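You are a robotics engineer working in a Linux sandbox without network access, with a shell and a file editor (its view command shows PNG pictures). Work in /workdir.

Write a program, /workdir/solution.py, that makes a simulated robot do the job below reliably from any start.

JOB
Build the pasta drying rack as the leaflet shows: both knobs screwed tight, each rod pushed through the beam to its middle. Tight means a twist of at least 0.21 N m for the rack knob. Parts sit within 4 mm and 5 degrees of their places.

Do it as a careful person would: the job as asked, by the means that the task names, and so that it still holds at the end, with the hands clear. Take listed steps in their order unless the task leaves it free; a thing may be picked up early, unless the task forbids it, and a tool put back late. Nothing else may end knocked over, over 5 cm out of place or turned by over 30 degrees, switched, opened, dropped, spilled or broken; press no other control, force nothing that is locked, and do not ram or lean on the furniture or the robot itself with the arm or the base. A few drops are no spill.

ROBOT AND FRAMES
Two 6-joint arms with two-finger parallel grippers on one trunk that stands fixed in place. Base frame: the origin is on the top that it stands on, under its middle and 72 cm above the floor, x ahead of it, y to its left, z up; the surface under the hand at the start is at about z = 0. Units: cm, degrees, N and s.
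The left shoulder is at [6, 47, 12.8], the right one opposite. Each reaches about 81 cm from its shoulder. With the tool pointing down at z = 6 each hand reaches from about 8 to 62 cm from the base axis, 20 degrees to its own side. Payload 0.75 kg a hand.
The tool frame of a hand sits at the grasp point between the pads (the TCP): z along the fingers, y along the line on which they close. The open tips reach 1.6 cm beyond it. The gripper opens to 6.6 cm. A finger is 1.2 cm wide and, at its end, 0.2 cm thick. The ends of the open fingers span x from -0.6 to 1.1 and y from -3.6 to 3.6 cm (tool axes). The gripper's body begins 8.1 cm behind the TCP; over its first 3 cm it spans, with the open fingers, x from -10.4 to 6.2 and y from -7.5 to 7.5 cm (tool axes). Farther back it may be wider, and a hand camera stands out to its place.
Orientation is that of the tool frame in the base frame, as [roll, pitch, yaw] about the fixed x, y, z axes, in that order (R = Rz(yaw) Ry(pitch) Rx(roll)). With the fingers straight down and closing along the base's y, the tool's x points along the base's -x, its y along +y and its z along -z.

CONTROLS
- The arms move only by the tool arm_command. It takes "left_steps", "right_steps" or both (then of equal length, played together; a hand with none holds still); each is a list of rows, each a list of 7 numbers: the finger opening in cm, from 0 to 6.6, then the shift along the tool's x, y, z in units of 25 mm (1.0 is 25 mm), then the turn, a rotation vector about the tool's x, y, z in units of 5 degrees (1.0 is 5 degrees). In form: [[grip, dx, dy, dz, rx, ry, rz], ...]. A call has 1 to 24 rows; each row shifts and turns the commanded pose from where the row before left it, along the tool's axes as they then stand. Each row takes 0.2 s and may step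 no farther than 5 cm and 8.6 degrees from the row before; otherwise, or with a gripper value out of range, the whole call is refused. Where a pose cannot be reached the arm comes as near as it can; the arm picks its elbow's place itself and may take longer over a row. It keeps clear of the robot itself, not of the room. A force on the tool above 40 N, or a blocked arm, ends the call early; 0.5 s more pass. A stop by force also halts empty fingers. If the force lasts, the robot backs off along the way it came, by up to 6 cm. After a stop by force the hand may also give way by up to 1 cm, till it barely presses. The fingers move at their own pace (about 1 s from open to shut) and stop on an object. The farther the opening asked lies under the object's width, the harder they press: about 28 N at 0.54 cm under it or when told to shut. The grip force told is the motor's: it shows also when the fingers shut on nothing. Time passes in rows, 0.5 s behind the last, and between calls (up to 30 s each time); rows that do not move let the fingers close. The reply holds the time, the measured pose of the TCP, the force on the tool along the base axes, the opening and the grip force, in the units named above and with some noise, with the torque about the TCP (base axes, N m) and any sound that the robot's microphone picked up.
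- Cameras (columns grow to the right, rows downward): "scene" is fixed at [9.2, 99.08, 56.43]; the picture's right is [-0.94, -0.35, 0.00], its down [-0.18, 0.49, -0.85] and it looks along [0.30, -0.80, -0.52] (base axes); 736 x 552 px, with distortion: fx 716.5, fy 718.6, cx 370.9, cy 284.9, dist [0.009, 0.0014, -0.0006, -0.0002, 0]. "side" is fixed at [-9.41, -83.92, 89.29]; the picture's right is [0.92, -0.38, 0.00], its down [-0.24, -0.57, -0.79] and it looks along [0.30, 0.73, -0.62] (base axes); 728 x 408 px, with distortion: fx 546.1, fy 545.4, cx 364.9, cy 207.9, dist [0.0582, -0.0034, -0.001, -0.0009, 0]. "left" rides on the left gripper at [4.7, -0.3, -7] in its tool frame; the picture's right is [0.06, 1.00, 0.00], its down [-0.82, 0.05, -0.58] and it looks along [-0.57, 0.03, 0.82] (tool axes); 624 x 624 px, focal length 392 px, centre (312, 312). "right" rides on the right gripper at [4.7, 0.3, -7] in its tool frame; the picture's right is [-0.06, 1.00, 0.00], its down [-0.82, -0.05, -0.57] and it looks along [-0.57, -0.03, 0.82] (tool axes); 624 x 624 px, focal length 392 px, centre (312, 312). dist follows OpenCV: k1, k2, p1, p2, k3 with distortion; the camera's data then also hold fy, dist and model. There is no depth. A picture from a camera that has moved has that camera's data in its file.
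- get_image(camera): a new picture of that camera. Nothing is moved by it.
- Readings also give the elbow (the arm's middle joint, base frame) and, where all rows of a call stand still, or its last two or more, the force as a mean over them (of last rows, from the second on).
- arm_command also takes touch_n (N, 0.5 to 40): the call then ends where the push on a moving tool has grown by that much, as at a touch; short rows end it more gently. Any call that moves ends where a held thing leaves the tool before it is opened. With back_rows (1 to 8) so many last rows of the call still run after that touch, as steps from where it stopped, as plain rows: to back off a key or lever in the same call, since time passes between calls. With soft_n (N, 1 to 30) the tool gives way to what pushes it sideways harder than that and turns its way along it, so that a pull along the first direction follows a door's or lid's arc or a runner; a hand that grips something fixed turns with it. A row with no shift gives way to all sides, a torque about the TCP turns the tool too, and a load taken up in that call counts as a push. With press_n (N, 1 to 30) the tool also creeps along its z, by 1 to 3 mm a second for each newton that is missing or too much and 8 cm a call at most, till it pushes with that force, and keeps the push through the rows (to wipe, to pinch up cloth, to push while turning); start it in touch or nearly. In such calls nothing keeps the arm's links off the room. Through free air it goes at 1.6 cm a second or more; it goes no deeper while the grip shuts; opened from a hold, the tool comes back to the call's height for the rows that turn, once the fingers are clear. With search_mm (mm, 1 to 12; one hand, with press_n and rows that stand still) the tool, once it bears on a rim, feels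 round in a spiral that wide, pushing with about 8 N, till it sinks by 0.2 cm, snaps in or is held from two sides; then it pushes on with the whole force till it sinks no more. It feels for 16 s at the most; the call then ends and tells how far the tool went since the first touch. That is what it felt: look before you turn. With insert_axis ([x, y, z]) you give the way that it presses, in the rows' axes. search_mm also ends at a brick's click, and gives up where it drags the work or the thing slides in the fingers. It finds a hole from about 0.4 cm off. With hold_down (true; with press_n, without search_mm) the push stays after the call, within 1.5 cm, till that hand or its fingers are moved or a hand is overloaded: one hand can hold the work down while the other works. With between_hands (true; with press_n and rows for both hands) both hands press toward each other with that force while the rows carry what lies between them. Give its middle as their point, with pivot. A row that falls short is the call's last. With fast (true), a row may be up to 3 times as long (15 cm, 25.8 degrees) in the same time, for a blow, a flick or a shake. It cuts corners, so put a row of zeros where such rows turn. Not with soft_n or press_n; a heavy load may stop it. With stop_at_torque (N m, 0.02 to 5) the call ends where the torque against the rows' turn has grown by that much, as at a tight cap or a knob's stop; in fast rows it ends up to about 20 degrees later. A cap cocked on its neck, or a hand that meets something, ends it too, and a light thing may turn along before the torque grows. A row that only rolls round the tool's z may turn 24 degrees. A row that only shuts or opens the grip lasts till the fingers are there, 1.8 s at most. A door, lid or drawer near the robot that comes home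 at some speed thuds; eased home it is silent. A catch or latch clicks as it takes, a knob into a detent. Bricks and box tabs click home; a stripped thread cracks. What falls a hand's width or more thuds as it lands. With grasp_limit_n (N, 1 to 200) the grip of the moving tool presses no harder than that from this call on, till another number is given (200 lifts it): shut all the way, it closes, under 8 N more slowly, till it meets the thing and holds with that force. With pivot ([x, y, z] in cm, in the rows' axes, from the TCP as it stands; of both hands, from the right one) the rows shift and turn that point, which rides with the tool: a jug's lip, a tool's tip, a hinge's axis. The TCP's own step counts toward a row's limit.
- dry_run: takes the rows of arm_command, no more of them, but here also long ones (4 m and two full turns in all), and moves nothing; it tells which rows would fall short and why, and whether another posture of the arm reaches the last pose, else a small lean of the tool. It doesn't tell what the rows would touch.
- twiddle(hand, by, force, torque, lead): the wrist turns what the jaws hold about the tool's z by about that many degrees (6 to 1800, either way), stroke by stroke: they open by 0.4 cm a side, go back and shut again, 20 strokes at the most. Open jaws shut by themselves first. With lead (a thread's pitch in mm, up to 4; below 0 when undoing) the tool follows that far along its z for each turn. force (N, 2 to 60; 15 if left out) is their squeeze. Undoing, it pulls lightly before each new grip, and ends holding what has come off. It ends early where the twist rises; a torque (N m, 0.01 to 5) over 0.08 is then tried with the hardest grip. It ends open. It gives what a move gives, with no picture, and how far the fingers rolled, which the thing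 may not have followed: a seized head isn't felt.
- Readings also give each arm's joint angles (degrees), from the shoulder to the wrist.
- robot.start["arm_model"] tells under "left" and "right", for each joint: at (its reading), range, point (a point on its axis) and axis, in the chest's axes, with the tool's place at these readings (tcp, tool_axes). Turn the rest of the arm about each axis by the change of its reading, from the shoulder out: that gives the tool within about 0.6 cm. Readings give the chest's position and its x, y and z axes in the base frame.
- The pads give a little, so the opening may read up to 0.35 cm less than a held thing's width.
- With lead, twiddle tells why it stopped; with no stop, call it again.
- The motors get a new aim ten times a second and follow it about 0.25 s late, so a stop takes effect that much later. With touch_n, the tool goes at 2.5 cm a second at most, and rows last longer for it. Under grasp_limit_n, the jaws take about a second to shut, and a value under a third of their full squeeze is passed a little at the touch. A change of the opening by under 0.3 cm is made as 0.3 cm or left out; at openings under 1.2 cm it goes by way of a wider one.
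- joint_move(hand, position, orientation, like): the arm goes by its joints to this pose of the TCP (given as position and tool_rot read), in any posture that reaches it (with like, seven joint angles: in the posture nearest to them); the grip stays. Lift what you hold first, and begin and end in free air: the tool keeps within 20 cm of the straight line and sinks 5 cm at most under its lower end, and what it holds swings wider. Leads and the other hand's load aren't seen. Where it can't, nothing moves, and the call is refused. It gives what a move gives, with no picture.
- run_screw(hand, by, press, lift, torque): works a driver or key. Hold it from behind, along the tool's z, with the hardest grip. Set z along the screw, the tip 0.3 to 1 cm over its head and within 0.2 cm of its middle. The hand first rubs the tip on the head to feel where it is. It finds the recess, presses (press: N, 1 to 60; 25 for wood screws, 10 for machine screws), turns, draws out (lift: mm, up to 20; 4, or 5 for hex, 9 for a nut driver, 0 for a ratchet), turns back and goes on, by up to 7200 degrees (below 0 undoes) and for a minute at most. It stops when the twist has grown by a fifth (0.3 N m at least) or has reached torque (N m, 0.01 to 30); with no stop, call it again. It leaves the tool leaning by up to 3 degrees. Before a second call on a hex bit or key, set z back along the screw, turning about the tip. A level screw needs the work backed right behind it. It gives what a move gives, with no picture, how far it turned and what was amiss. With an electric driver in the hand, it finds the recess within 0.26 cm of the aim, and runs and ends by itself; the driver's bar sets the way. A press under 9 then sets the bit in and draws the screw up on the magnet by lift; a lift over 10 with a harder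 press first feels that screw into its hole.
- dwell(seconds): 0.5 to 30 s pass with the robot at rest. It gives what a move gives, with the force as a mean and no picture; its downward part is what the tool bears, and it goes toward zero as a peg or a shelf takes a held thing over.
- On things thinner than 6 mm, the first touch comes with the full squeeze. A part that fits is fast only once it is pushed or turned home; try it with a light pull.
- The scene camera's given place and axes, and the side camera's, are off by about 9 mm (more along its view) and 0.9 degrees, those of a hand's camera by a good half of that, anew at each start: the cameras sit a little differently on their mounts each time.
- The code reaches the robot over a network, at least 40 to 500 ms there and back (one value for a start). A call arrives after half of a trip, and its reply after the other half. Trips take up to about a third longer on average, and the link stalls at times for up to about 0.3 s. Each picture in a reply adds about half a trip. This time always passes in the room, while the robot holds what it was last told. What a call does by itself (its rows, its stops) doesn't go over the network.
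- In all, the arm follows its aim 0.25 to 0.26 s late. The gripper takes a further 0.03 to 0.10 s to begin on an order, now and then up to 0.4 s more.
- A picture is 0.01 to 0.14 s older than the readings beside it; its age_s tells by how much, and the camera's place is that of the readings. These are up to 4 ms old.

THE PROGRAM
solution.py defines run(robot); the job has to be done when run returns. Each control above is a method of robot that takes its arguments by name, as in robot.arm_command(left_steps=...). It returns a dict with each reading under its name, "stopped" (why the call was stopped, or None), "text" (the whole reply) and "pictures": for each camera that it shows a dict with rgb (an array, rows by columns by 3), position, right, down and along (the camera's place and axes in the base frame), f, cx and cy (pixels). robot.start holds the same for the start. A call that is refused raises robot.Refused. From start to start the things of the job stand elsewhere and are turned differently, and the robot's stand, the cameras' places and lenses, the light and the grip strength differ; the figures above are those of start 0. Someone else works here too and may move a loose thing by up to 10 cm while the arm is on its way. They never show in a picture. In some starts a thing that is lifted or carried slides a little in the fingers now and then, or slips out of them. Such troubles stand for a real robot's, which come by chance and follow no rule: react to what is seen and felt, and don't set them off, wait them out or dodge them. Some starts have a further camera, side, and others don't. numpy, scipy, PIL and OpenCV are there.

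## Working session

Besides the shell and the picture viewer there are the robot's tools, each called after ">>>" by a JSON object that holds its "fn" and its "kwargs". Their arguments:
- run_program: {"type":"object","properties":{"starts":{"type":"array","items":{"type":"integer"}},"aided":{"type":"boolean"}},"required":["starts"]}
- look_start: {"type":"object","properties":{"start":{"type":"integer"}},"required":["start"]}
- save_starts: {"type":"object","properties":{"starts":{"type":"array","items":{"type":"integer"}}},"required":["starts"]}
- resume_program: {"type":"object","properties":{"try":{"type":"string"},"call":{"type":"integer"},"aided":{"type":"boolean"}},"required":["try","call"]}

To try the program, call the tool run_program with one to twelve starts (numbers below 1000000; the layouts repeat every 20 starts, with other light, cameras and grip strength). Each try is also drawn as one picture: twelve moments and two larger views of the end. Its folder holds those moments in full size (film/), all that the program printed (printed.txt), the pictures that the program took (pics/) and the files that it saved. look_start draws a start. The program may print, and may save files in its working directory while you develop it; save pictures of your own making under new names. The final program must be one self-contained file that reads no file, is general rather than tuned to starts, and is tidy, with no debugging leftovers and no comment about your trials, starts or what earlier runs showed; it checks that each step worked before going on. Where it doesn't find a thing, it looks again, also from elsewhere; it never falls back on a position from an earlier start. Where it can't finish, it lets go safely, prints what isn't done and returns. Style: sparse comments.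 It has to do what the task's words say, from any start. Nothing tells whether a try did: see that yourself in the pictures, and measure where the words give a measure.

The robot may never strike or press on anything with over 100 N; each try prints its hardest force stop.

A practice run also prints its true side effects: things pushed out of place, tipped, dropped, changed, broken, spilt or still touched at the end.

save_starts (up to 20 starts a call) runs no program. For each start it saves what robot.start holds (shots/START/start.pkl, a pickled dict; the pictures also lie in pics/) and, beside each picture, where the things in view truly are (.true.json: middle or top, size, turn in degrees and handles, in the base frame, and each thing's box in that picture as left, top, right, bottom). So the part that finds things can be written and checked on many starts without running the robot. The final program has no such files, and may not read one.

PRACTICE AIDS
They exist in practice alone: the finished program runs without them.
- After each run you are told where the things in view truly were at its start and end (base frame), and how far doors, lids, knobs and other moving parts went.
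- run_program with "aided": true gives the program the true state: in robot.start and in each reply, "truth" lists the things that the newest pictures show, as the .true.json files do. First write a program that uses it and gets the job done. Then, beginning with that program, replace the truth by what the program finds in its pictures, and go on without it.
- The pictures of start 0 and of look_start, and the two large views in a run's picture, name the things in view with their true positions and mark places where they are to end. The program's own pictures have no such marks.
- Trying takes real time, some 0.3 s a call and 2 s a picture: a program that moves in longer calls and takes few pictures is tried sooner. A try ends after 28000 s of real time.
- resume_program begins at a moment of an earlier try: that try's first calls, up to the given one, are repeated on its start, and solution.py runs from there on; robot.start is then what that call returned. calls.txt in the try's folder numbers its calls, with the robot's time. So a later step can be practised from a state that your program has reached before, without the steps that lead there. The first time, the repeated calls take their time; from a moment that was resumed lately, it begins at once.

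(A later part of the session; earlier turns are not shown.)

```bash
cd /workdir; ls; wc -l src/*.py; cat dev/runner.py; cat dev/lab.py
```

```text
dev
old
pics
runs
shots
solution.py
src
start0
   90 src/a_geometry.py
  128 src/b_shapes.py
  194 src/c_vision.py
   70 src/c_zfinding.py
  243 src/d_arm.py
  157 src/d_planning.py
  351 src/e_cell.py
  536 src/f_job.py
 1769 total
import sys,time; sys.path.insert(0,'/workdir/dev')
from lab import *
def run(robot): play(Job(Counted(robot)))
import glob, pickle, os, sys
exec(compile(''.join(open(f).read() for f in sorted(glob.glob('/workdir/src/[a-y]_*.py'))),'/tmp/all.py','exec'))
open('/tmp/all.py','w').write(''.join(open(f).read() for f in sorted(glob.glob('/workdir/src/[a-y]_*.py'))))
np.set_printoptions(suppress=True,linewidth=160,precision=2)
def note(*a): print(*[round(float(x),2) if isinstance(x,(float,np.floating)) else x for x in a])
class Counted:
    def __init__(s,robot,n=0): s.r=robot; s.n=n; s.start=robot.start; s.Refused=robot.Refused; s.last=None
    def __getattr__(s,name):
        def f(**kw):
            out=getattr(s.r,name)(**kw); s.n+=1; s.last=out
            h='right' if 'right_steps' in kw or 'right' in (kw.get('hand'),kw.get('camera')) else 'left'; c=LOG['c']; a=getattr(c,h,None)
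            if name=='get_image': return out
            with open('trace.txt','a') as f: print(s.n,name[:3],h[0],len(kw.get(h+'_steps',())),out['t'],out[h+'_position'],out[h+'_joint angles'],'F',out[h+'_force'],'w',out[h+'_width'],out[h+'_grasp_force'],a and a.lag[:,0].round(1),file=f)
            if out.get('stopped') and 'torque' not in out['stopped']: print('STOPPED',name,s.n,out['stopped'][:80])
            for l in out['text'].split('\n'):
                if 'sound' in l or 'micro' in l: print('SOUND',s.n,l)
            return out
        return f
def checkpoint(job,name):
    job.call('dwell',seconds=0.5); r=job.robot; job.robot=None
    pickle.dump((job,r.n),open(name+'.pkl','wb')); job.robot=r; print('== checkpoint',name,'call',r.n,'t',job.reading['t'])
def restore(robot,path):
    job,n=pickle.load(open('/workdir/runs/'+path+'.pkl','rb')); job.robot=Counted(robot,n); job.reading=robot.start
    for a in job.arms: a.refresh(); a.adrift=True
    return job
CAM=np.array([4.7,0,-7])
def aimed(target,dist,yaw,pitch,roll=0,off=15):
    R=rot([0,0,yaw])@rot([0,pitch,0])@rot([roll,0,0])@DOWN
    return pose(R,np.array(target)-dist*R@rot(-off*Y)@Z-R@CAM)
def overlay(view,parts,name=None,mask=True):
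    im=view.rgb[:,:,::-1].copy()
    if mask: im[cv2.morphologyEx(view.free,cv2.MORPH_GRADIENT,np.ones((2,2)))>0]=(255,0,255)
    for p in parts:
        if p.outline is None: continue
        P,_,ok=contour(p.outline,apply(inv(p.pose),view.pose[:3,3])); W=apply(p.pose,P[ok])
        W=W[apply(inv(view.pose),W)[:,2]>1]
        for u in view.project(W): cv2.circle(im,tuple(int(a) for a in np.clip(u*16,-1e5,1e5)),10,(0,255,0),-1,cv2.LINE_AA,4)
    if name: cv2.imwrite(name,im)
    return im
def truth(r,name): return [t for t in r.get('truth',[]) if name in t['name']]
def tr(c,*names):
    for n in names:
        for t in truth(c.robot.last,n): print('   truth',t['name'],t['centre'],t['yaw'],t['tilt'],t['foot_top_z'])
def extra(c): return [l for l in c.reading['text'].split('\n') if not l.startswith(('left','right','t:','chest'))]
def rd(c,a,tag=''): print(tag,'tcp',a.tool[:3,3],'F',a.force,'tq',c.reading[a.name+'_wrist_torque'],'w',a.width,a.squeeze,extra(c))
def loadcal(c,f):
    cal,B=pickle.load(open(f,'rb'))
    for a,(b,m,o) in zip(c.arms,cal): a.bias,a.mount,a.offset,a.calibrated=b,m,o,True; a.refresh()
    return Part('base',B)
def from_truth(c,T,off):
    c.posts=[];c.knobs=[];c.rods=[]
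    for t in T:
        p=np.array(t['centre'])+off; R=rot(Z*((t['yaw']+180)%180-90)); n=t['name']
        if n=='rack post': c.posts.append(Part('post',pose(R@rot(Y*90),p)@shift(0,0,-1.95)))
        if n=='drilled beam': beam=Part('beam',pose(R,p))
        if n=='rack knob': c.knobs.append(Part('knob',pose(None,p)))
        if n=='drying rod': c.rods.append(Part('rod',pose(R,p)))
    c.room.parts=[c.base,beam]+c.posts+c.knobs+c.rods
    c.room.fixtures['leaflet']=(pose(rot(-45*Y),[beam.pose[0,3]+5,0,0])@shift(0,0,-30),np.array([60,100,30]))
def resync(c,a):
    T=a.tool_at(a.read_joints,0)
    c.call('joint_move',hand=a.name,position=T[:3,3].round(4).tolist(),orientation=Rotation.from_matrix(T[:3,:3]).as_euler('xyz',degrees=True).round(4).tolist()); a.command=T
def keep(view):
    return dict(arm=view.arm.name,joints=view.joints,pose=view.pose,png=cv2.imencode('.png',view.rgb)[1],width=view.width,tool=view.tool,cast=np.median(view.arm.casts,0))
class Dummy: pass
def revive(d):
    a=Dummy(); a.name=d['arm']; a.read_joints=d['joints']; a.tool=d['tool']; a.width=d['width']; a.mount=inv(d['tool'])@d['pose']; a.calibrated=d.get('cal',True); a.casts=[d.get('cast',np.ones(3))]
    v=View(a,dict(rgb=cv2.imdecode(d['png'],1),f=392.,cx=312.,cy=312.)); return v
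def views_of(run): return [revive(d) for d in pickle.load(open(f'/workdir/runs/{run}/views.pkl','rb'))]
def marked(view,parts,others=(),reach=3):
    im=view.rgb[:,:,::-1].copy()
    im[cv2.morphologyEx(view.free,cv2.MORPH_GRADIENT,np.ones((2,2)))>0]=(255,0,255)
    for p in parts:
        P,_,ok=contour(p.outline,apply(inv(p.pose),view.pose[:3,3])); W=apply(p.pose,P[ok]); W=W[apply(inv(view.pose),W)[:,2]>1]
        for u in view.project(W): cv2.circle(im,tuple(int(a) for a in np.clip(u*16,-1e5,1e5)),12,(255,0,0),-1,cv2.LINE_AA,4)
        rows,t,n=view.edges_of(p,list(dict.fromkeys([*parts,*others])),reach)[:3]
        if len(rows):
            e=misfit(view,p,rows,t,n)[0]
            for u,x in zip(t,e): cv2.circle(im,tuple(int(a) for a in u*16),16,(0,255,0) if abs(x)<1 else (0,0,255),-1,cv2.LINE_AA,4)
    return im
def final_views(run):
    c,_=pickle.load(open(f'/workdir/runs/{run}/cal.pkl','rb')); out=[]
    for d in pickle.load(open(f'/workdir/runs/{run}/views.pkl','rb')):
        a=c.left if d['arm']=='left' else c.right
        d.setdefault('hue',{'1':(.41,.42),'4':(.46,.48),'6':(.46,.48),'9':(.49,.46),'13':(.46,.4),'14':(.48,.48)}[run.split('start')[1]][d['arm']=='right']); d['tool']=a.tool_at(d['joints']+a.bias); d['pose']=d['tool']@a.mount; out.append(revive(d))
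    return c,out
LOG={'views':[],'fits':[],'c':None}
def note(*a): print('f%d'%len(LOG['fits']),*[round(float(x),2) if isinstance(x,(float,np.floating)) else x for x in a])
def hook(c):
    LOG['c']=c; look=Arm.look; fit=Cell.fit
    def logged(a):
        v=look(a); v.index=len(LOG['views']); d=keep(v); d['call']=c.robot.n; d['truth']=(c.robot.last or {}).get('truth'); d['mount']=a.mount; LOG['views'].append(d); return v
    def fitted(s,views,spreads,others=None,**k):
        f=fit(s,views,spreads,others,**k); ps=list(dict.fromkeys([p for p in spreads if isinstance(p,Part)]+(others or s.room.parts)))
        LOG['fits'].append([(v.index,[(p.kind,v.relative(p),p in spreads or p.holder in spreads) for p in ps]) for v in views]); return f
    Arm.look=logged; Cell.fit=fitted
def unhook():
    pickle.dump(LOG['views'],open('views.pkl','wb')); pickle.dump(LOG['fits'],open('fits.pkl','wb'))
def seen(c,*names):
    T=LOG['views'][-1]['truth'] or []
    out=[(t['name'].split()[-1],t['centre'],t['yaw'],t['tilt']) for t in T if t['centre'][2]>5 and t['centre'][1]>-15 and 'leaflet' not in t['name'] or 'rack base' in t['name']]
    if out: print('   truth',*['%s%s y%d t%d'%o for o in out])
def play(c,first=0,last=99):
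    import time,traceback
    t0=time.time(); hook(c); steps=list(c.steps())
    try:
        for k,step in list(enumerate(steps))[first:last]:
            print('##',step[0])
            if not c.attempt(*step): print('GAVE UP',step[0]); break
            checkpoint(c,f'c{k}')
        else: print('ALL DONE')
        if last==99: c.stand_down(); verdict(c)
    except Exception: print('CRASH',traceback.format_exc()[-1500:])
    finally: unhook(); print('real',round(time.time()-t0),'cpu',round(time.process_time()),'t',c.reading['t'],'\n'*3+' '*3000)
def resume(robot,last=99):
    "Picks the checkpoint whose reading is that of the start."
    for f in sorted(glob.glob('/workdir/runs/0[4-9]*/c*.pkl'))[::-1]:
        if os.path.basename(f)[1:-4].isdigit():
            try: job,n=pickle.load(open(f,'rb'))
            except Exception: continue
            if abs(job.reading['t']-robot.start['t'])<0.15 and norm(np.array(job.reading['left_position'])-robot.start['left_position'])<.3: break
    else: raise SystemExit('no checkpoint')
    print('from',f); c=restore(robot,f[len('/workdir/runs/'):-4]); c.outlook=None
    for a in c.arms:
        if not hasattr(a,'blocked'): a.blocked=False; a.lag=np.tile([0,.17],(6,1))
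    return c,int(os.path.basename(f)[1:-4])+1
def verdict(c):
    T={}
    for cam in ('scene','left','right'):
        for t in c.robot.get_image(camera=cam).get('truth',[]): T[(t['name'],tuple(t['centre']))]=t
    T=list(T.values()); g=lambda n:sorted([t['centre'] for t in T if t['name']==n],key=lambda p:-p[1])
    try:
        P=np.array(g('rack post')); K=np.array(g('rack knob')); B=np.array(g('drilled beam')[0]); u=unit(K[0]-K[1]); n=np.cross(u,Z)
        print('VERDICT post z',P[:,2],'beam z',B[2],'knob z',K[:,2],'rods',np.array([(np.array(r)-(B+K.sum(0))/3)@n for r in g('drying rod')]),'twists',np.array(list(c.twists.values())))
    except Exception as e: print('VERDICT ?',e)
```

```bash
cd /workdir; cat src/f_job.py
```

```text
# The job. Posts and beam are placed in the frame of the base, knobs and rods in that of the beam.

HEIGHTS = {"post": 1.3 - SOCKET_DEPTH + POST_LENGTH / 2, "beam": 1.3 - SOCKET_DEPTH + POST_LENGTH + 1.4, "knob": 2.6, "rod": 0}
ENDS = {"right": -SOCKET_Y, "left": SOCKET_Y}
SCREWING_REACH = 44.5
ROD_END, LIGHT_GRIP = 10.5, 3
# Spreads: how far the base may have been nudged, the beam swayed, the right camera's place mistaken, a rod moved in its hole.
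NUDGE, SWAY = (0.5, 0.5, 0.1, 0.1, 0.1, 2), (0.15, 0.1, 0.08, 0.1, 1, 1)
MISTAKE, PLAY = (0.5, 0.5, 0.5, 1, 1, 1), (1, 0.05, 0.05, 0.1, 1.5, 1.5)
# For each kind: the camera's distance, its lines of sight, the part's spread, and offsets to search from.
INSPECTIONS = {
    "post": (32, [(0.8, -0.4, -1), (0.8, 0.3, -0.8)], (0.15, 0.15, 0.3, 0.7, 0.7, 2), [0 * Z]),
    "beam": (28, [(1, -0.4, -0.8), (1, 0.2, -1.2)], (0.3, 0.3, 0.4, 1, 1, 1), [0 * Z, Z]),
    "knob": (20, [(0.8, -0.7, -0.9), (1, 0.1, -1)], (0.05, 0.05, 0.5, 1, 1, 0.1), [0 * Z, 0.8 * Z]),
    "rod": (34, [(0, 1, -0.8)], PLAY, np.outer(np.arange(-12, 3.1, 1.5), X)),
}


class Job(Cell):
    def __init__(self, robot):
        super().__init__(robot)
        self.rack, self.twists, self.outlook = {}, {}, None

    @property
    def beam(self):
        return self.rack.get(("beam", 0))

    def seat(self, kind, y):
        return self.base if kind in ("post", "beam") else self.beam, shift(0, y, HEIGHTS[kind])

    def install(self, part, y):
        part.holder, part.place = self.seat(part.kind, y)
        self.rack[part.kind, y] = part

    def take_stock(self):
        self.survey()
        if self.missing():
            raise Trouble("not all parts are to be seen")
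        self.spots = {kind: [part.pose for part in self.loose(kind)] for kind in COUNTS}
        rods, beams = self.loose("rod"), self.loose("beam")
        ends = np.vstack([apply(rod.pose, [ROD_LENGTH / 2 * X, -ROD_LENGTH / 2 * X]) for rod in rods])
        back = max(beams[0].pose[0, 3] + 5, 47)
        studs = [apply(post.pose, (POST_LENGTH / 2 + STUD_LENGTH) * Z) for post in self.loose("post")]
        left = min([100] + [stud[1] - 3 for stud in studs if stud[0] > back + 2])
        self.room.set_bounds(back, left, np.mean(sorted(ends[:, 1])[:2]) - 4.5)
        middle = np.mean([rod.pose[:3, 3] for rod in rods], 0)
        self.room.fixtures["rest"] = (pose(rods[0].pose[:3, :3], (*middle[:2], 0)), np.array([8.7, 13.5, 0.4]))

    def fetch(self, kind):
        """The left hand takes a loose part; a rod beyond its reach comes by way of the right hand."""
        arms = self.arms[:1 + (kind == "rod")]
        self.park(self.right)
        for _ in range(3):
            parts = sorted((part for part in self.loose(kind) if not part.ghost), key=lambda part: (not part.astray, -part.pose[1, 3]))
            options = [(arm, part, grasps) for part in parts for arm in arms]
            options += [(arm, part, makeshift_grasps) for part in parts for arm in arms if kind != "knob"]
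            arm, part, choices = next((option for option in options if self.grasp_for(*option) is not None), [None] * 3)
            if part is None:
                break
            self.pick(arm, part, choices)
            if choices is grasps:
                if arm is self.right:
                    self.offer(part)
                    self.pick(self.left, part)
                return part
            self.in_hand(part, arm.look())
            self.put_down(part)
            self.park(arm)
        raise Trouble(f"there is no {kind} that can be taken")

    def offer(self, rod):
        """The right hand holds a rod where the left can take it."""
        room, right = self.room, self.right
        joints, tool = right.joints, right.tool
        for k in range(400):
            middle = np.array([26, 0, 14]) + room.random.normal(size=3) * [4, 5, 3] * k / 100
            offered = pose(rot(room.random.normal() * k / 8 * Z) @ rot(room.random.uniform(55, 75) * X), middle) @ inv(rod.place)
            if room.fits(right, [offered, offered @ shift(-5 * Z)], 3):
                right.joints, right.tool = right.posture(offered), offered
                grasp = self.grasp_for(self.left, rod)
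                roomy = grasp is not None and room.fits(self.left, [grasp], 2, skip=[rod])
                right.joints, right.tool = joints, tool
                if roomy:
                    return self.in_hand(rod, self.look_from(right, offered))
        raise Trouble("there is no room to hand a rod over")

    def sight_rack(self, views, with_beam=True):
        """Measures the base and then the beam, which sways with the posts."""
        base, beam = self.base, with_beam and self.beam
        base.pose = before = pose(rot(heading(base.pose[:3, 0]) * Z), (*base.pose[:2, 3], 1.3))
        if beam:
            self.install(beam, 0)
        fit = self.fit(views, {base: NUDGE})
        note("  rack", fit.share(base), len(fit.matched[base]), untwist(inv(before) @ base.pose))
        if beam:
            fit = self.sight_beam(views)
        if fit.share(beam or base) < 0.55:
            base.pose = before
            raise Trouble("the rack is not where it was")

    def sight_beam(self, views):
        leaning = [pose(rot(lean * Y)) @ shift(HEIGHTS["beam"] * Z) for lean in (0, 1.5, -1.5, 3, 4.5)]
        sway = spread_about(self.base.pose, self.beam, SWAY)
        fit = self.best_fit(views, self.beam, sway, [self.beam.place] + leaning, 0.8)
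        note("  beam", fit.share(self.beam), len(fit.matched[self.beam]), untwist(shift(-HEIGHTS["beam"] * Z) @ self.beam.place))
        return fit

    def inspect(self, kind, y):
        """How far the part at a seat of the rack is off its place; None if it is not there."""
        room, (holder, place) = self.room, self.seat(kind, y)
        distance, directions, spread, offsets = INSPECTIONS[kind]
        part = Part(kind, place)
        part.holder = holder
        if kind == "rod":
            self.post_observer(y)
            views = [self.right.look()]
        else:
            self.left.jaws(6.6)
            views = [self.look_at(self.left, part.spine, distance, self.base.pose[:3, :3] @ way, 30) for way in directions]
        self.sight_rack(views, kind != "beam")
        known = self.rack.pop((kind, y), None)
        others = [other for other in room.parts if not other.ghost and other is not known]
        fit = self.best_fit(views, part, spread, [place @ shift(offset) for offset in offsets], others=others)
        note("  inspect", kind, y, len(fit.matched[part]), fit.share(part), fit.doubt(part)[:3].max(), untwist(inv(place) @ part.place))
        if fit.share(part) < (0.35 if kind == "knob" else 0.55):
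            if known:
                known.hand_to(None)
            return None
        room.parts, self.rack[kind, y] = others + [part], part
        if fit.doubt(part)[:3].max() > 0.25:
            raise Trouble(f"cannot make out how the {kind} sits")
        return untwist(inv(place) @ part.place)

    def post_stands(self, y):
        off = self.inspect("post", y)
        return off is not None and abs(off[2]) < 0.4 and norm(off[3:5]) < 3

    def beam_sits(self, y):
        off = self.inspect("beam", y)
        return off is not None and abs(off[2]) < 0.25 and norm(off[3:]) < 2.5

    def knob_is_tight(self, y):
        off = self.inspect("knob", y)
        return off is not None and off[2] < 0.25 and self.twists.get(y, 0) > 0.24

    def rod_is_centred(self, y):
        off = self.inspect("rod", y)
        return off is not None and abs(off[0]) < 0.25

    def set_post(self, y):
        arm, room, base = self.left, self.room, self.base
        if ("post", y) in self.rack:
            raise Trouble("the post sticks in its socket")
        post = self.fetch("post")

        def socket(turn):
            return base.pose @ pose(rot(turn * Z), (0, y, 1.3))

        def holding(turn, *foot):
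            return socket(turn) @ shift(foot) @ shift(POST_LENGTH / 2 * Z) @ inv(post.place)

        looks = ((-6, -5, 4), (-6, 5, 4), (2.2, 0, 2.5))
        turns = [turn for turn in (-90, 0, 90, 180)
                 if room.fits(arm, [holding(turn, *foot) for foot in looks + ((0, 0, -1.4),)], 0.5, skip=[post])]
        if not turns:
            raise Trouble("there is no way to the socket")
        turn = turns[0]
        room.travel(arm, holding(turn, *looks[0]))
        for _ in range(4):
            views = []
            for foot in looks:
                arm.move(holding(turn, *foot), rest=2)
                views.append(arm.look())
                self.in_hand(post, views[-1])
            self.sight_rack(views)
            hover = holding(turn, -0.05, 0, 0.5)
            arm.move(hover, 0.5)
            arm.settle(hover, apply(post.place, -POST_LENGTH / 2 * Z), 0.1, 3)
            for z in (0.2, -0.2, -0.5, -0.8, -1.2):
                blocked = arm.move(holding(turn, -0.05, 0, z), 0.1, free=False)
                foot = apply(inv(socket(turn)) @ post.pose, -POST_LENGTH / 2 * Z)
                if blocked or foot[2] > z + 0.8:
                    break
            note("  foot", foot)
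            if foot[2] < -0.6 and not blocked:
                break
            arm.move(shift(2.5 * Z) @ arm.tool, 0.3, free=False)
        else:
            raise Trouble("the post does not go in")
        self.install(post, y)
        arm.jaws(3.0)
        arm.jaws(5.0)
        arm.withdraw()

    def stretch(self, base):
        return norm((apply(base, -SOCKET_Y * Y) - self.left.shoulder)[:2])

    def within_reach(self):
        return self.stretch(self.base.pose) < SCREWING_REACH + 1.2

    def draw_near(self):
        """Slides the base till the left hand can reach down on both studs."""
        arm, room, base, post = self.left, self.room, self.base, self.rack["post", SOCKET_Y]

        def clear(way):
            balls = [moved(part.pose, part_balls(part)) for part in room.parts if part is not base and not part.holder]
            return min(box_distance(base.pose @ shift(s * way), base.half, np.vstack(balls)).min() for s in (0.3, 0.6, 1))

        def grip(turn, M):
            return M @ pose(rot(turn * Z) @ rot(-58 * Y) @ rot(180 * Z) @ DOWN, (0, SOCKET_Y, 6.2))

        if self.within_reach():
            return
        self.survey()
        ways = [next((way for way in np.outer(np.arange(1, 40, 0.5), rot(bend * Z) @ Y)
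                      if self.stretch(base.pose @ shift(way)) < SCREWING_REACH), None) for bend in (0, 6, -6, 12, -12, 18, 26)]
        ways = sorted((way for way in ways if way is not None), key=lambda way: -min(clear(way), 1.0))
        for way, turn in itertools.product(ways, (-90, 0, 90)):
            tools = [grip(turn, base.pose @ shift(s * way)) for s in np.linspace(0, 1, 5)]
            if room.fits(arm, [tools[0] @ shift(-5 * Z)] + tools + [tools[-1] @ shift(-5 * Z)], 0.3, 5.0, [post]):
                break
        else:
            raise Trouble("the base cannot be drawn nearer")
        note("  slide", way, clear(way), turn)
        self.sight_rack([self.look_from(arm, tools[0] @ shift(-5 * Z), 5.0)])
        arm.move(grip(turn, base.pose), 0.8, rest=1)
        arm.jaws(0)
        base.hand_to(arm)
        arm.move(grip(turn, base.pose @ shift(way + 0.7 * unit(way))), 0.4, free=False)
        self.let_go(base, None)
        self.sight_rack([self.look_at(arm, base.pose[:3, 3], 38, -Z)])

    def set_beam(self, y):
        arm, room, base = self.left, self.room, self.base
        if self.beam:
            raise Trouble("the beam sticks on the studs")
        if not all(map(self.post_stands, ENDS.values())):
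            raise Trouble("a post does not stand right")
        self.draw_near()
        beam = self.fetch("beam")

        def seat():
            a, b = (apply(self.rack["post", end].pose, (POST_LENGTH / 2 + STUD_LENGTH) * Z) for end in ENDS.values())
            return pose(rot((heading(b - a) - 90) * Z), (*(a + b)[:2] / 2, base.pose[2, 3] + HEIGHTS["beam"]))

        def holding(lift):
            return seat() @ shift(lift * Z) @ inv(beam.place)

        def watch():
            views = [self.right.look(), arm.look()]
            before = beam.place
            fit = self.fit(views, {beam: in_fingers(beam), base: FIXED, views[0]: MISTAKE}, reaches=WIDE)
            note("  watch", fit.share(beam), fit.share(self.rack["post", -SOCKET_Y]), untwist(inv(before) @ beam.place), fit.doubt(beam))
            return untwist(inv(seat()) @ beam.pose)

        room.travel(arm, holding(STUD_LENGTH + 2))
        self.right.jaws(6.6)
        room.travel(self.right, room.vantage(self.right, apply(seat(), -8 * Y), 26, seat()[:3, :3] @ (1, 0.4, -0.2), 35))
        self.call("dwell", seconds=0.5)
        for _ in range(4):
            watch()
            arm.move(holding(STUD_LENGTH + 0.7), 0.4, rest=2)
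            watch()
            arm.settle(holding(STUD_LENGTH + 0.4), within=0.06)
            arm.move(holding(STUD_LENGTH - 1.3), 0.15, free=False)
            off = watch()
            note("  beam off", off)
            if off[2] < STUD_LENGTH - 0.7 and abs(off[3]) < 1.5:
                break
            arm.move(holding(STUD_LENGTH + 1.5), 0.3, free=False)
        else:
            raise Trouble("the beam does not go over the studs")
        arm.move(holding(0.2), 0.15, free=False)
        self.let_go(beam, base)
        self.install(beam, y)
        for end in ENDS.values():
            self.install(self.rack["post", end], end)
        self.park(self.right)

    def over_stud(self, y, height, roll, held=Z):
        """The tool points down with its last joint at roll; the held point is above the knob's seat."""
        point = apply(self.beam.pose, (0, y, HEIGHTS["knob"] + height))
        q = self.left.posture(pose(DOWN, point + Z), -360)
        if q is None:
            raise Trouble("the stud is out of reach")
        R = self.left.tool_at([*q[:5], roll])[:3, :3]
        return pose(R, point - R @ held)

    def start_knob(self, y):
        arm, knob = self.left, self.fetch("knob")
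        views = [self.look_from(arm, self.over_stud(y, 3.5, roll)) for roll in (-50, -140)]
        self.in_hand(knob, views[-1])
        self.sight_rack(views)
        held = knob.place[:3, 3]
        arm.move(self.over_stud(y, 1.6, -140, held), 0.4)
        arm.settle(self.over_stud(y, 1.5, -140, held), held)
        arm.move(self.over_stud(y, 0.4, -140, held), 0.1, free=False)
        note("  knob at", apply(inv(self.beam.pose), knob.pose[:3, 3]))
        arm.trace([self.over_stud(y, 0.45, roll, held) for roll in range(-132, 141, 8)], free=False)
        self.install(knob, y)

    def screw_knob(self, y):
        arm, idle, tests = self.left, [], 0

        def regrip(height, roll):
            arm.jaws(4.0)
            arm.roll(roll - arm.joints[5], 20)
            arm.move(self.over_stud(y, height, roll), 0.3, rest=1)
            arm.jaws(0)
            if abs(arm.width - WIDTHS["knob"]) > 0.3:
                raise Trouble("the knob is not on its stud")

        self.draw_near()
        if ("knob", y) in self.rack:
            height = self.rack["knob", y].place[2, 3] - HEIGHTS["knob"]
            self.sight_rack([self.look_from(arm, self.over_stud(y, 4.5, -140), 4.0)])
        else:
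            height, self.twists[y] = 0.6, 0
            self.start_knob(y)
        for stroke in range(14):
            regrip(max(height - 0.08 * stroke, 0), -140)
            if not arm.roll(280, 12, stop_at_torque=0.08):
                idle.append(arm.torque)
                continue
            regrip(0, -100)
            twists = [0]
            # On in small steps, till the twist is ample or the pads begin to slip.
            while 0.32 > max(twists) < twists[-1] + 0.07 and len(twists) - np.argmax(twists) < 5 and not arm.roll(3, 3, rest=2):
                twists.append(abs(arm.torque - np.median(idle or [0])))
            note("  stroke", stroke, np.array(idle), np.array(twists))
            self.twists[y], tests = max(self.twists.get(y, 0), *twists), tests + (max(twists) > 0.15)
            if max(twists) > 0.29 or tests == 3:
                break
        arm.jaws(4.5)
        arm.withdraw()

    def post_observer(self, y):
        """Puts the right camera beside the rack, where it sees the whole way of that rod."""
        points = apply(self.beam.pose, [(x, y, 0) for x in (-16, -8, 0, 6, 12)] + [(0, y, -22)])
        least, (direction,) = INSPECTIONS["rod"][:2]
        distance = max(least, norm(points[2] - self.right.shoulder) - 44)
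        self.right.jaws(6.6)
        self.room.travel(self.right, self.room.vantage(self.right, points, distance, self.base.pose[:3, :3] @ direction, 30))
        self.call("dwell", seconds=0.5)

    def both_views(self, rod):
        """Measures the rack, and the rod if it is held, with both cameras. This ties the right camera to the left hand."""
        base, views = self.base, [self.right.look(), self.left.look()]
        base.pose = pose(rot(heading(base.pose[:3, 0]) * Z), (*base.pose[:2, 3], 1.3))
        self.install(self.beam, 0)
        spreads = {base: NUDGE, self.beam: spread_about(base.pose, self.beam, np.add(SWAY, NUDGE)), views[0]: MISTAKE}
        if rod.holder is self.left:
            self.in_hand(rod, views[1])
            spreads[rod] = in_fingers(rod)
        fit = self.fit(views, spreads, reaches=WIDE)
        note("  both", fit.share(base), fit.share(self.beam), fit.share(rod), untwist(shift(-HEIGHTS["beam"] * Z) @ self.beam.place), untwist(inv(views[0].tool @ self.right.mount) @ views[0].pose))
        if fit.share(self.beam) < 0.4:
            raise Trouble("the rack is not where it was")
        self.outlook = views[0].tool = views[0].pose @ inv(self.right.mount)
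        return views

    def side_view(self):
        """A picture from the right camera, with the beam measured in it."""
        view = self.right.look()
        view.tool = self.outlook
        self.sight_beam([view])
        return view

    def hole(self, y):
        return pose(self.base.pose[:3, :3], apply(self.beam.pose, y * Y))

    def rack_gives_way(self, y):
        return abs(apply(self.beam.place, y * Y)[0]) > 1.0

    def calmest(self, rod, way, leans, opening):
        """The hand's roll about the rod, and its extra lean, with which the arm goes along a way best."""
        arm, costs = self.left, {}
        for tilt in itertools.product(range(-40, 51, 10), leans):
            tools = way(tilt)
            if self.room.fits(arm, [tools[0] @ shift(-4 * Z), *tools, tools[-1] @ shift(-4 * Z)], 0.3, opening, [rod]):
                costs[tilt] = np.abs(np.diff([arm.posture(tool) for tool in tools], axis=0)).max() + np.abs(tilt) @ (0.1, 0.3)
        note("  rolls", len(costs), costs and min(costs, key=costs.get))
        if not costs:
            raise Trouble("there is no room to work on the rod")
        return min(costs, key=costs.get)

    def start_rod(self, y):
        """Puts a rod into its hole, as far as it goes without pushing the rack back."""
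        arm, rod = self.left, self.fetch("rod")

        def holding(tilt, *tip):
            return hole @ pose(rot(tilt[0] * X), -1.4 * X) @ shift(tip) @ shift(-ROD_LENGTH / 2 * X) @ inv(rod.place)

        hole = self.hole(y)
        tilt = self.calmest(rod, lambda tilt: [holding(tilt, x, 0, 0) for x in range(-4, 7)], [0], OPENINGS["rod"])
        self.room.travel(arm, holding(tilt, -4, 0, -1))
        self.post_observer(y)
        for _ in range(4):
            for tip in ((-2.5, 0, -1), (-0.8, 0, -0.6)):
                arm.move(holding(tilt, *tip), 0.5, rest=2)
                self.both_views(rod)
                hole = self.hole(y)
            arm.move(holding(tilt, -0.5, 0, 0), 0.3)
            arm.settle(holding(tilt, -0.5, 0, 0), apply(rod.place, ROD_LENGTH / 2 * X), 0.06)
            for x in (0.9, 1.8, 3.0, 4.2, 5.4):
                arm.move(holding(tilt, x, 0, 0), 0.15, free=False)
                view = self.side_view()
                depth = apply(inv(self.beam.pose) @ rod.pose, ROD_LENGTH / 2 * X)[0] + 1.4
                note("  step", x, depth, apply(self.beam.place, y * Y)[0])
                if self.rack_gives_way(y):
                    break
            self.fit([view], {rod: in_fingers(rod)}, reaches=WIDE)
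            off = -apply(inv(rod.pose) @ self.beam.pose, y * Y)
            note("  hole", off)
            if depth > 2.5 and norm(off[1:]) < 0.6:
                self.let_go(rod, self.beam)
                self.install(rod, y)
                rod.place = shift(off[0], y, 0)
                return
            arm.move(holding(tilt, -2.5, 0, 0), 0.15, free=False)
        raise Trouble("the rod does not go into its hole")

    def sight_rod(self, rod, y, views, offsets):
        """Measures a rod in its hole, searching from these offsets; gives its offset from the middle."""
        rod.place = shift(offsets[0], y, 0)
        spread = spread_about(self.beam.pose @ shift(y * Y), rod, PLAY)
        fit = self.best_fit(views, rod, spread, [shift(offset, y, 0) for offset in offsets])
        note("  rod", fit.share(rod), len(fit.matched[rod]), fit.doubt(rod)[0], untwist(shift(-y * Y) @ rod.place))
        if fit.share(rod) < 0.5:
            raise Trouble("the rod is not in its hole")
        return rod.place[0, 3]

    def push_rod(self, y):
        """Slides a rod to its middle. It is held lightly by its end, so that it lines up with the hole."""
        if ("rod", y) not in self.rack:
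            self.start_rod(y)
        arm, rod = self.left, self.rack["rod", y]
        hole, off = self.hole(y), rod.place[0, 3]

        def holding(tilt, off):
            return hole @ pose(rot(tilt[0] * X) @ rot((tilt[1] - 12) * Y) @ DOWN, (off - ROD_END) * X) @ shift(-0.7 * Z)

        tilt = self.calmest(rod, lambda tilt: [holding(tilt, x) for x in np.linspace(off, 0, 9)], (0, 8, 16, 24), OPENINGS["rod"])
        arm.jaws(OPENINGS["rod"])
        self.room.travel(arm, holding(tilt, off) @ shift(-4 * Z))
        self.post_observer(y)
        aim = off = self.sight_rod(rod, y, self.both_views(rod), off + np.array([0, -0.8, 0.8]))
        hole = self.hole(y)
        grasp = shift(apply(rod.pose, -ROD_END * X) - apply(hole, (off - ROD_END) * X)) @ holding(tilt, off)
        arm.move(grasp, 0.6)
        arm.settle(grasp, within=0.1, tries=2)
        arm.jaws(0, LIGHT_GRIP)
        note("  light", arm.width, self.reading["left_grasp_force"])
        arm.move(holding(tilt, aim), 0.2, free=False)
        for _ in range(14):
            step = np.clip(-off, -1.2, 1.2)
            if abs(step) < 0.12 or self.rack_gives_way(y):
                break
            aim += step
            arm.move(holding(tilt, aim), 0.2, free=False, rest=1)
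            off = self.sight_rod(rod, y, [self.side_view()], off + step * np.array([1, 0.5, 0]))
            note("  slide", aim, off, untwist(inv(holding(tilt, aim)) @ arm.tool)[:3])
        arm.jaws(OPENINGS["rod"])
        arm.withdraw()

    def review_rods(self):
        """Looks over all rods once more, and sets right any that has shifted."""
        self.park(self.right)
        self.left.jaws(6.6)
        views = [self.look_at(self.left, apply(self.beam.pose, [(-12, y, 0), (12, y, 0)]), 30, (0, -0.3, -1), 30) for y in (6, -6)]
        self.sight_rack(views)
        self.align(views, {self.beam: FIXED, **dict.fromkeys(views, np.multiply(MISTAKE, 0.3))})
        doubtful = []
        for y in HOLE_YS:
            rod = self.rack.get(("rod", y))
            seen = rod and self.fit(views, {rod: PLAY}).share(rod) > 0.6
            note("  review", y, seen, rod and untwist(rod.place))
            if not (seen and abs(rod.place[0, 3]) < 0.25):
                doubtful.append(y)
        for y in doubtful:
            self.park(self.left)
            if not (self.rod_is_centred(y) or self.attempt("a shifted rod", self.push_rod, self.rod_is_centred, y)):
                raise Trouble("a rod is off its middle")

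    def steps(self):
        """Each step's name, what does it, what checks it, and where on the rack."""
        yield "calibration", self.calibrate, None
        yield "finding the parts", self.take_stock, None
        for side, y in ENDS.items():
            yield f"the {side} post", self.set_post, self.post_stands, y
        yield "bringing the base within reach", self.draw_near, self.within_reach
        yield "the beam", self.set_beam, self.beam_sits, 0
        for side, y in ENDS.items():
            yield f"the {side} knob", self.screw_knob, self.knob_is_tight, y
        for number, y in enumerate(HOLE_YS[::-1], 1):
            yield f"rod {number}", self.push_rod, self.rod_is_centred, y
        yield "the last look at the rods", self.review_rods, None

    def attempt(self, name, action, check, *where):
        """Does a step till its check passes. Before each new try, all loose parts are looked for anew."""
        for count in range(8):
            try:
                if count and check:
                    self.back_off()
                    self.survey()
                    if check(*where):
                        return True
                    if self.missing():
                        self.survey()
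                action(*where)
                if not check or check(*where):
                    return True
                print(f"{name}: not right yet")
            except (Trouble, self.robot.Refused) as trouble:
                print(f"{name}: {trouble}")
        return False

    def stand_down(self):
        """Leaves both hands empty and clear of the work."""
        for _ in range(3):
            with contextlib.suppress(Trouble, self.robot.Refused):
                self.back_off()
                for arm in self.arms:
                    self.park(arm)
                return


def run(robot):
    job = Job(robot)
    steps = list(job.steps())
    while steps and job.attempt(*steps[0]):
        steps.pop(0)
    job.stand_down()
    print("Not done: " + ", ".join(step[0] for step in steps) if steps else "The rack is built.")
```

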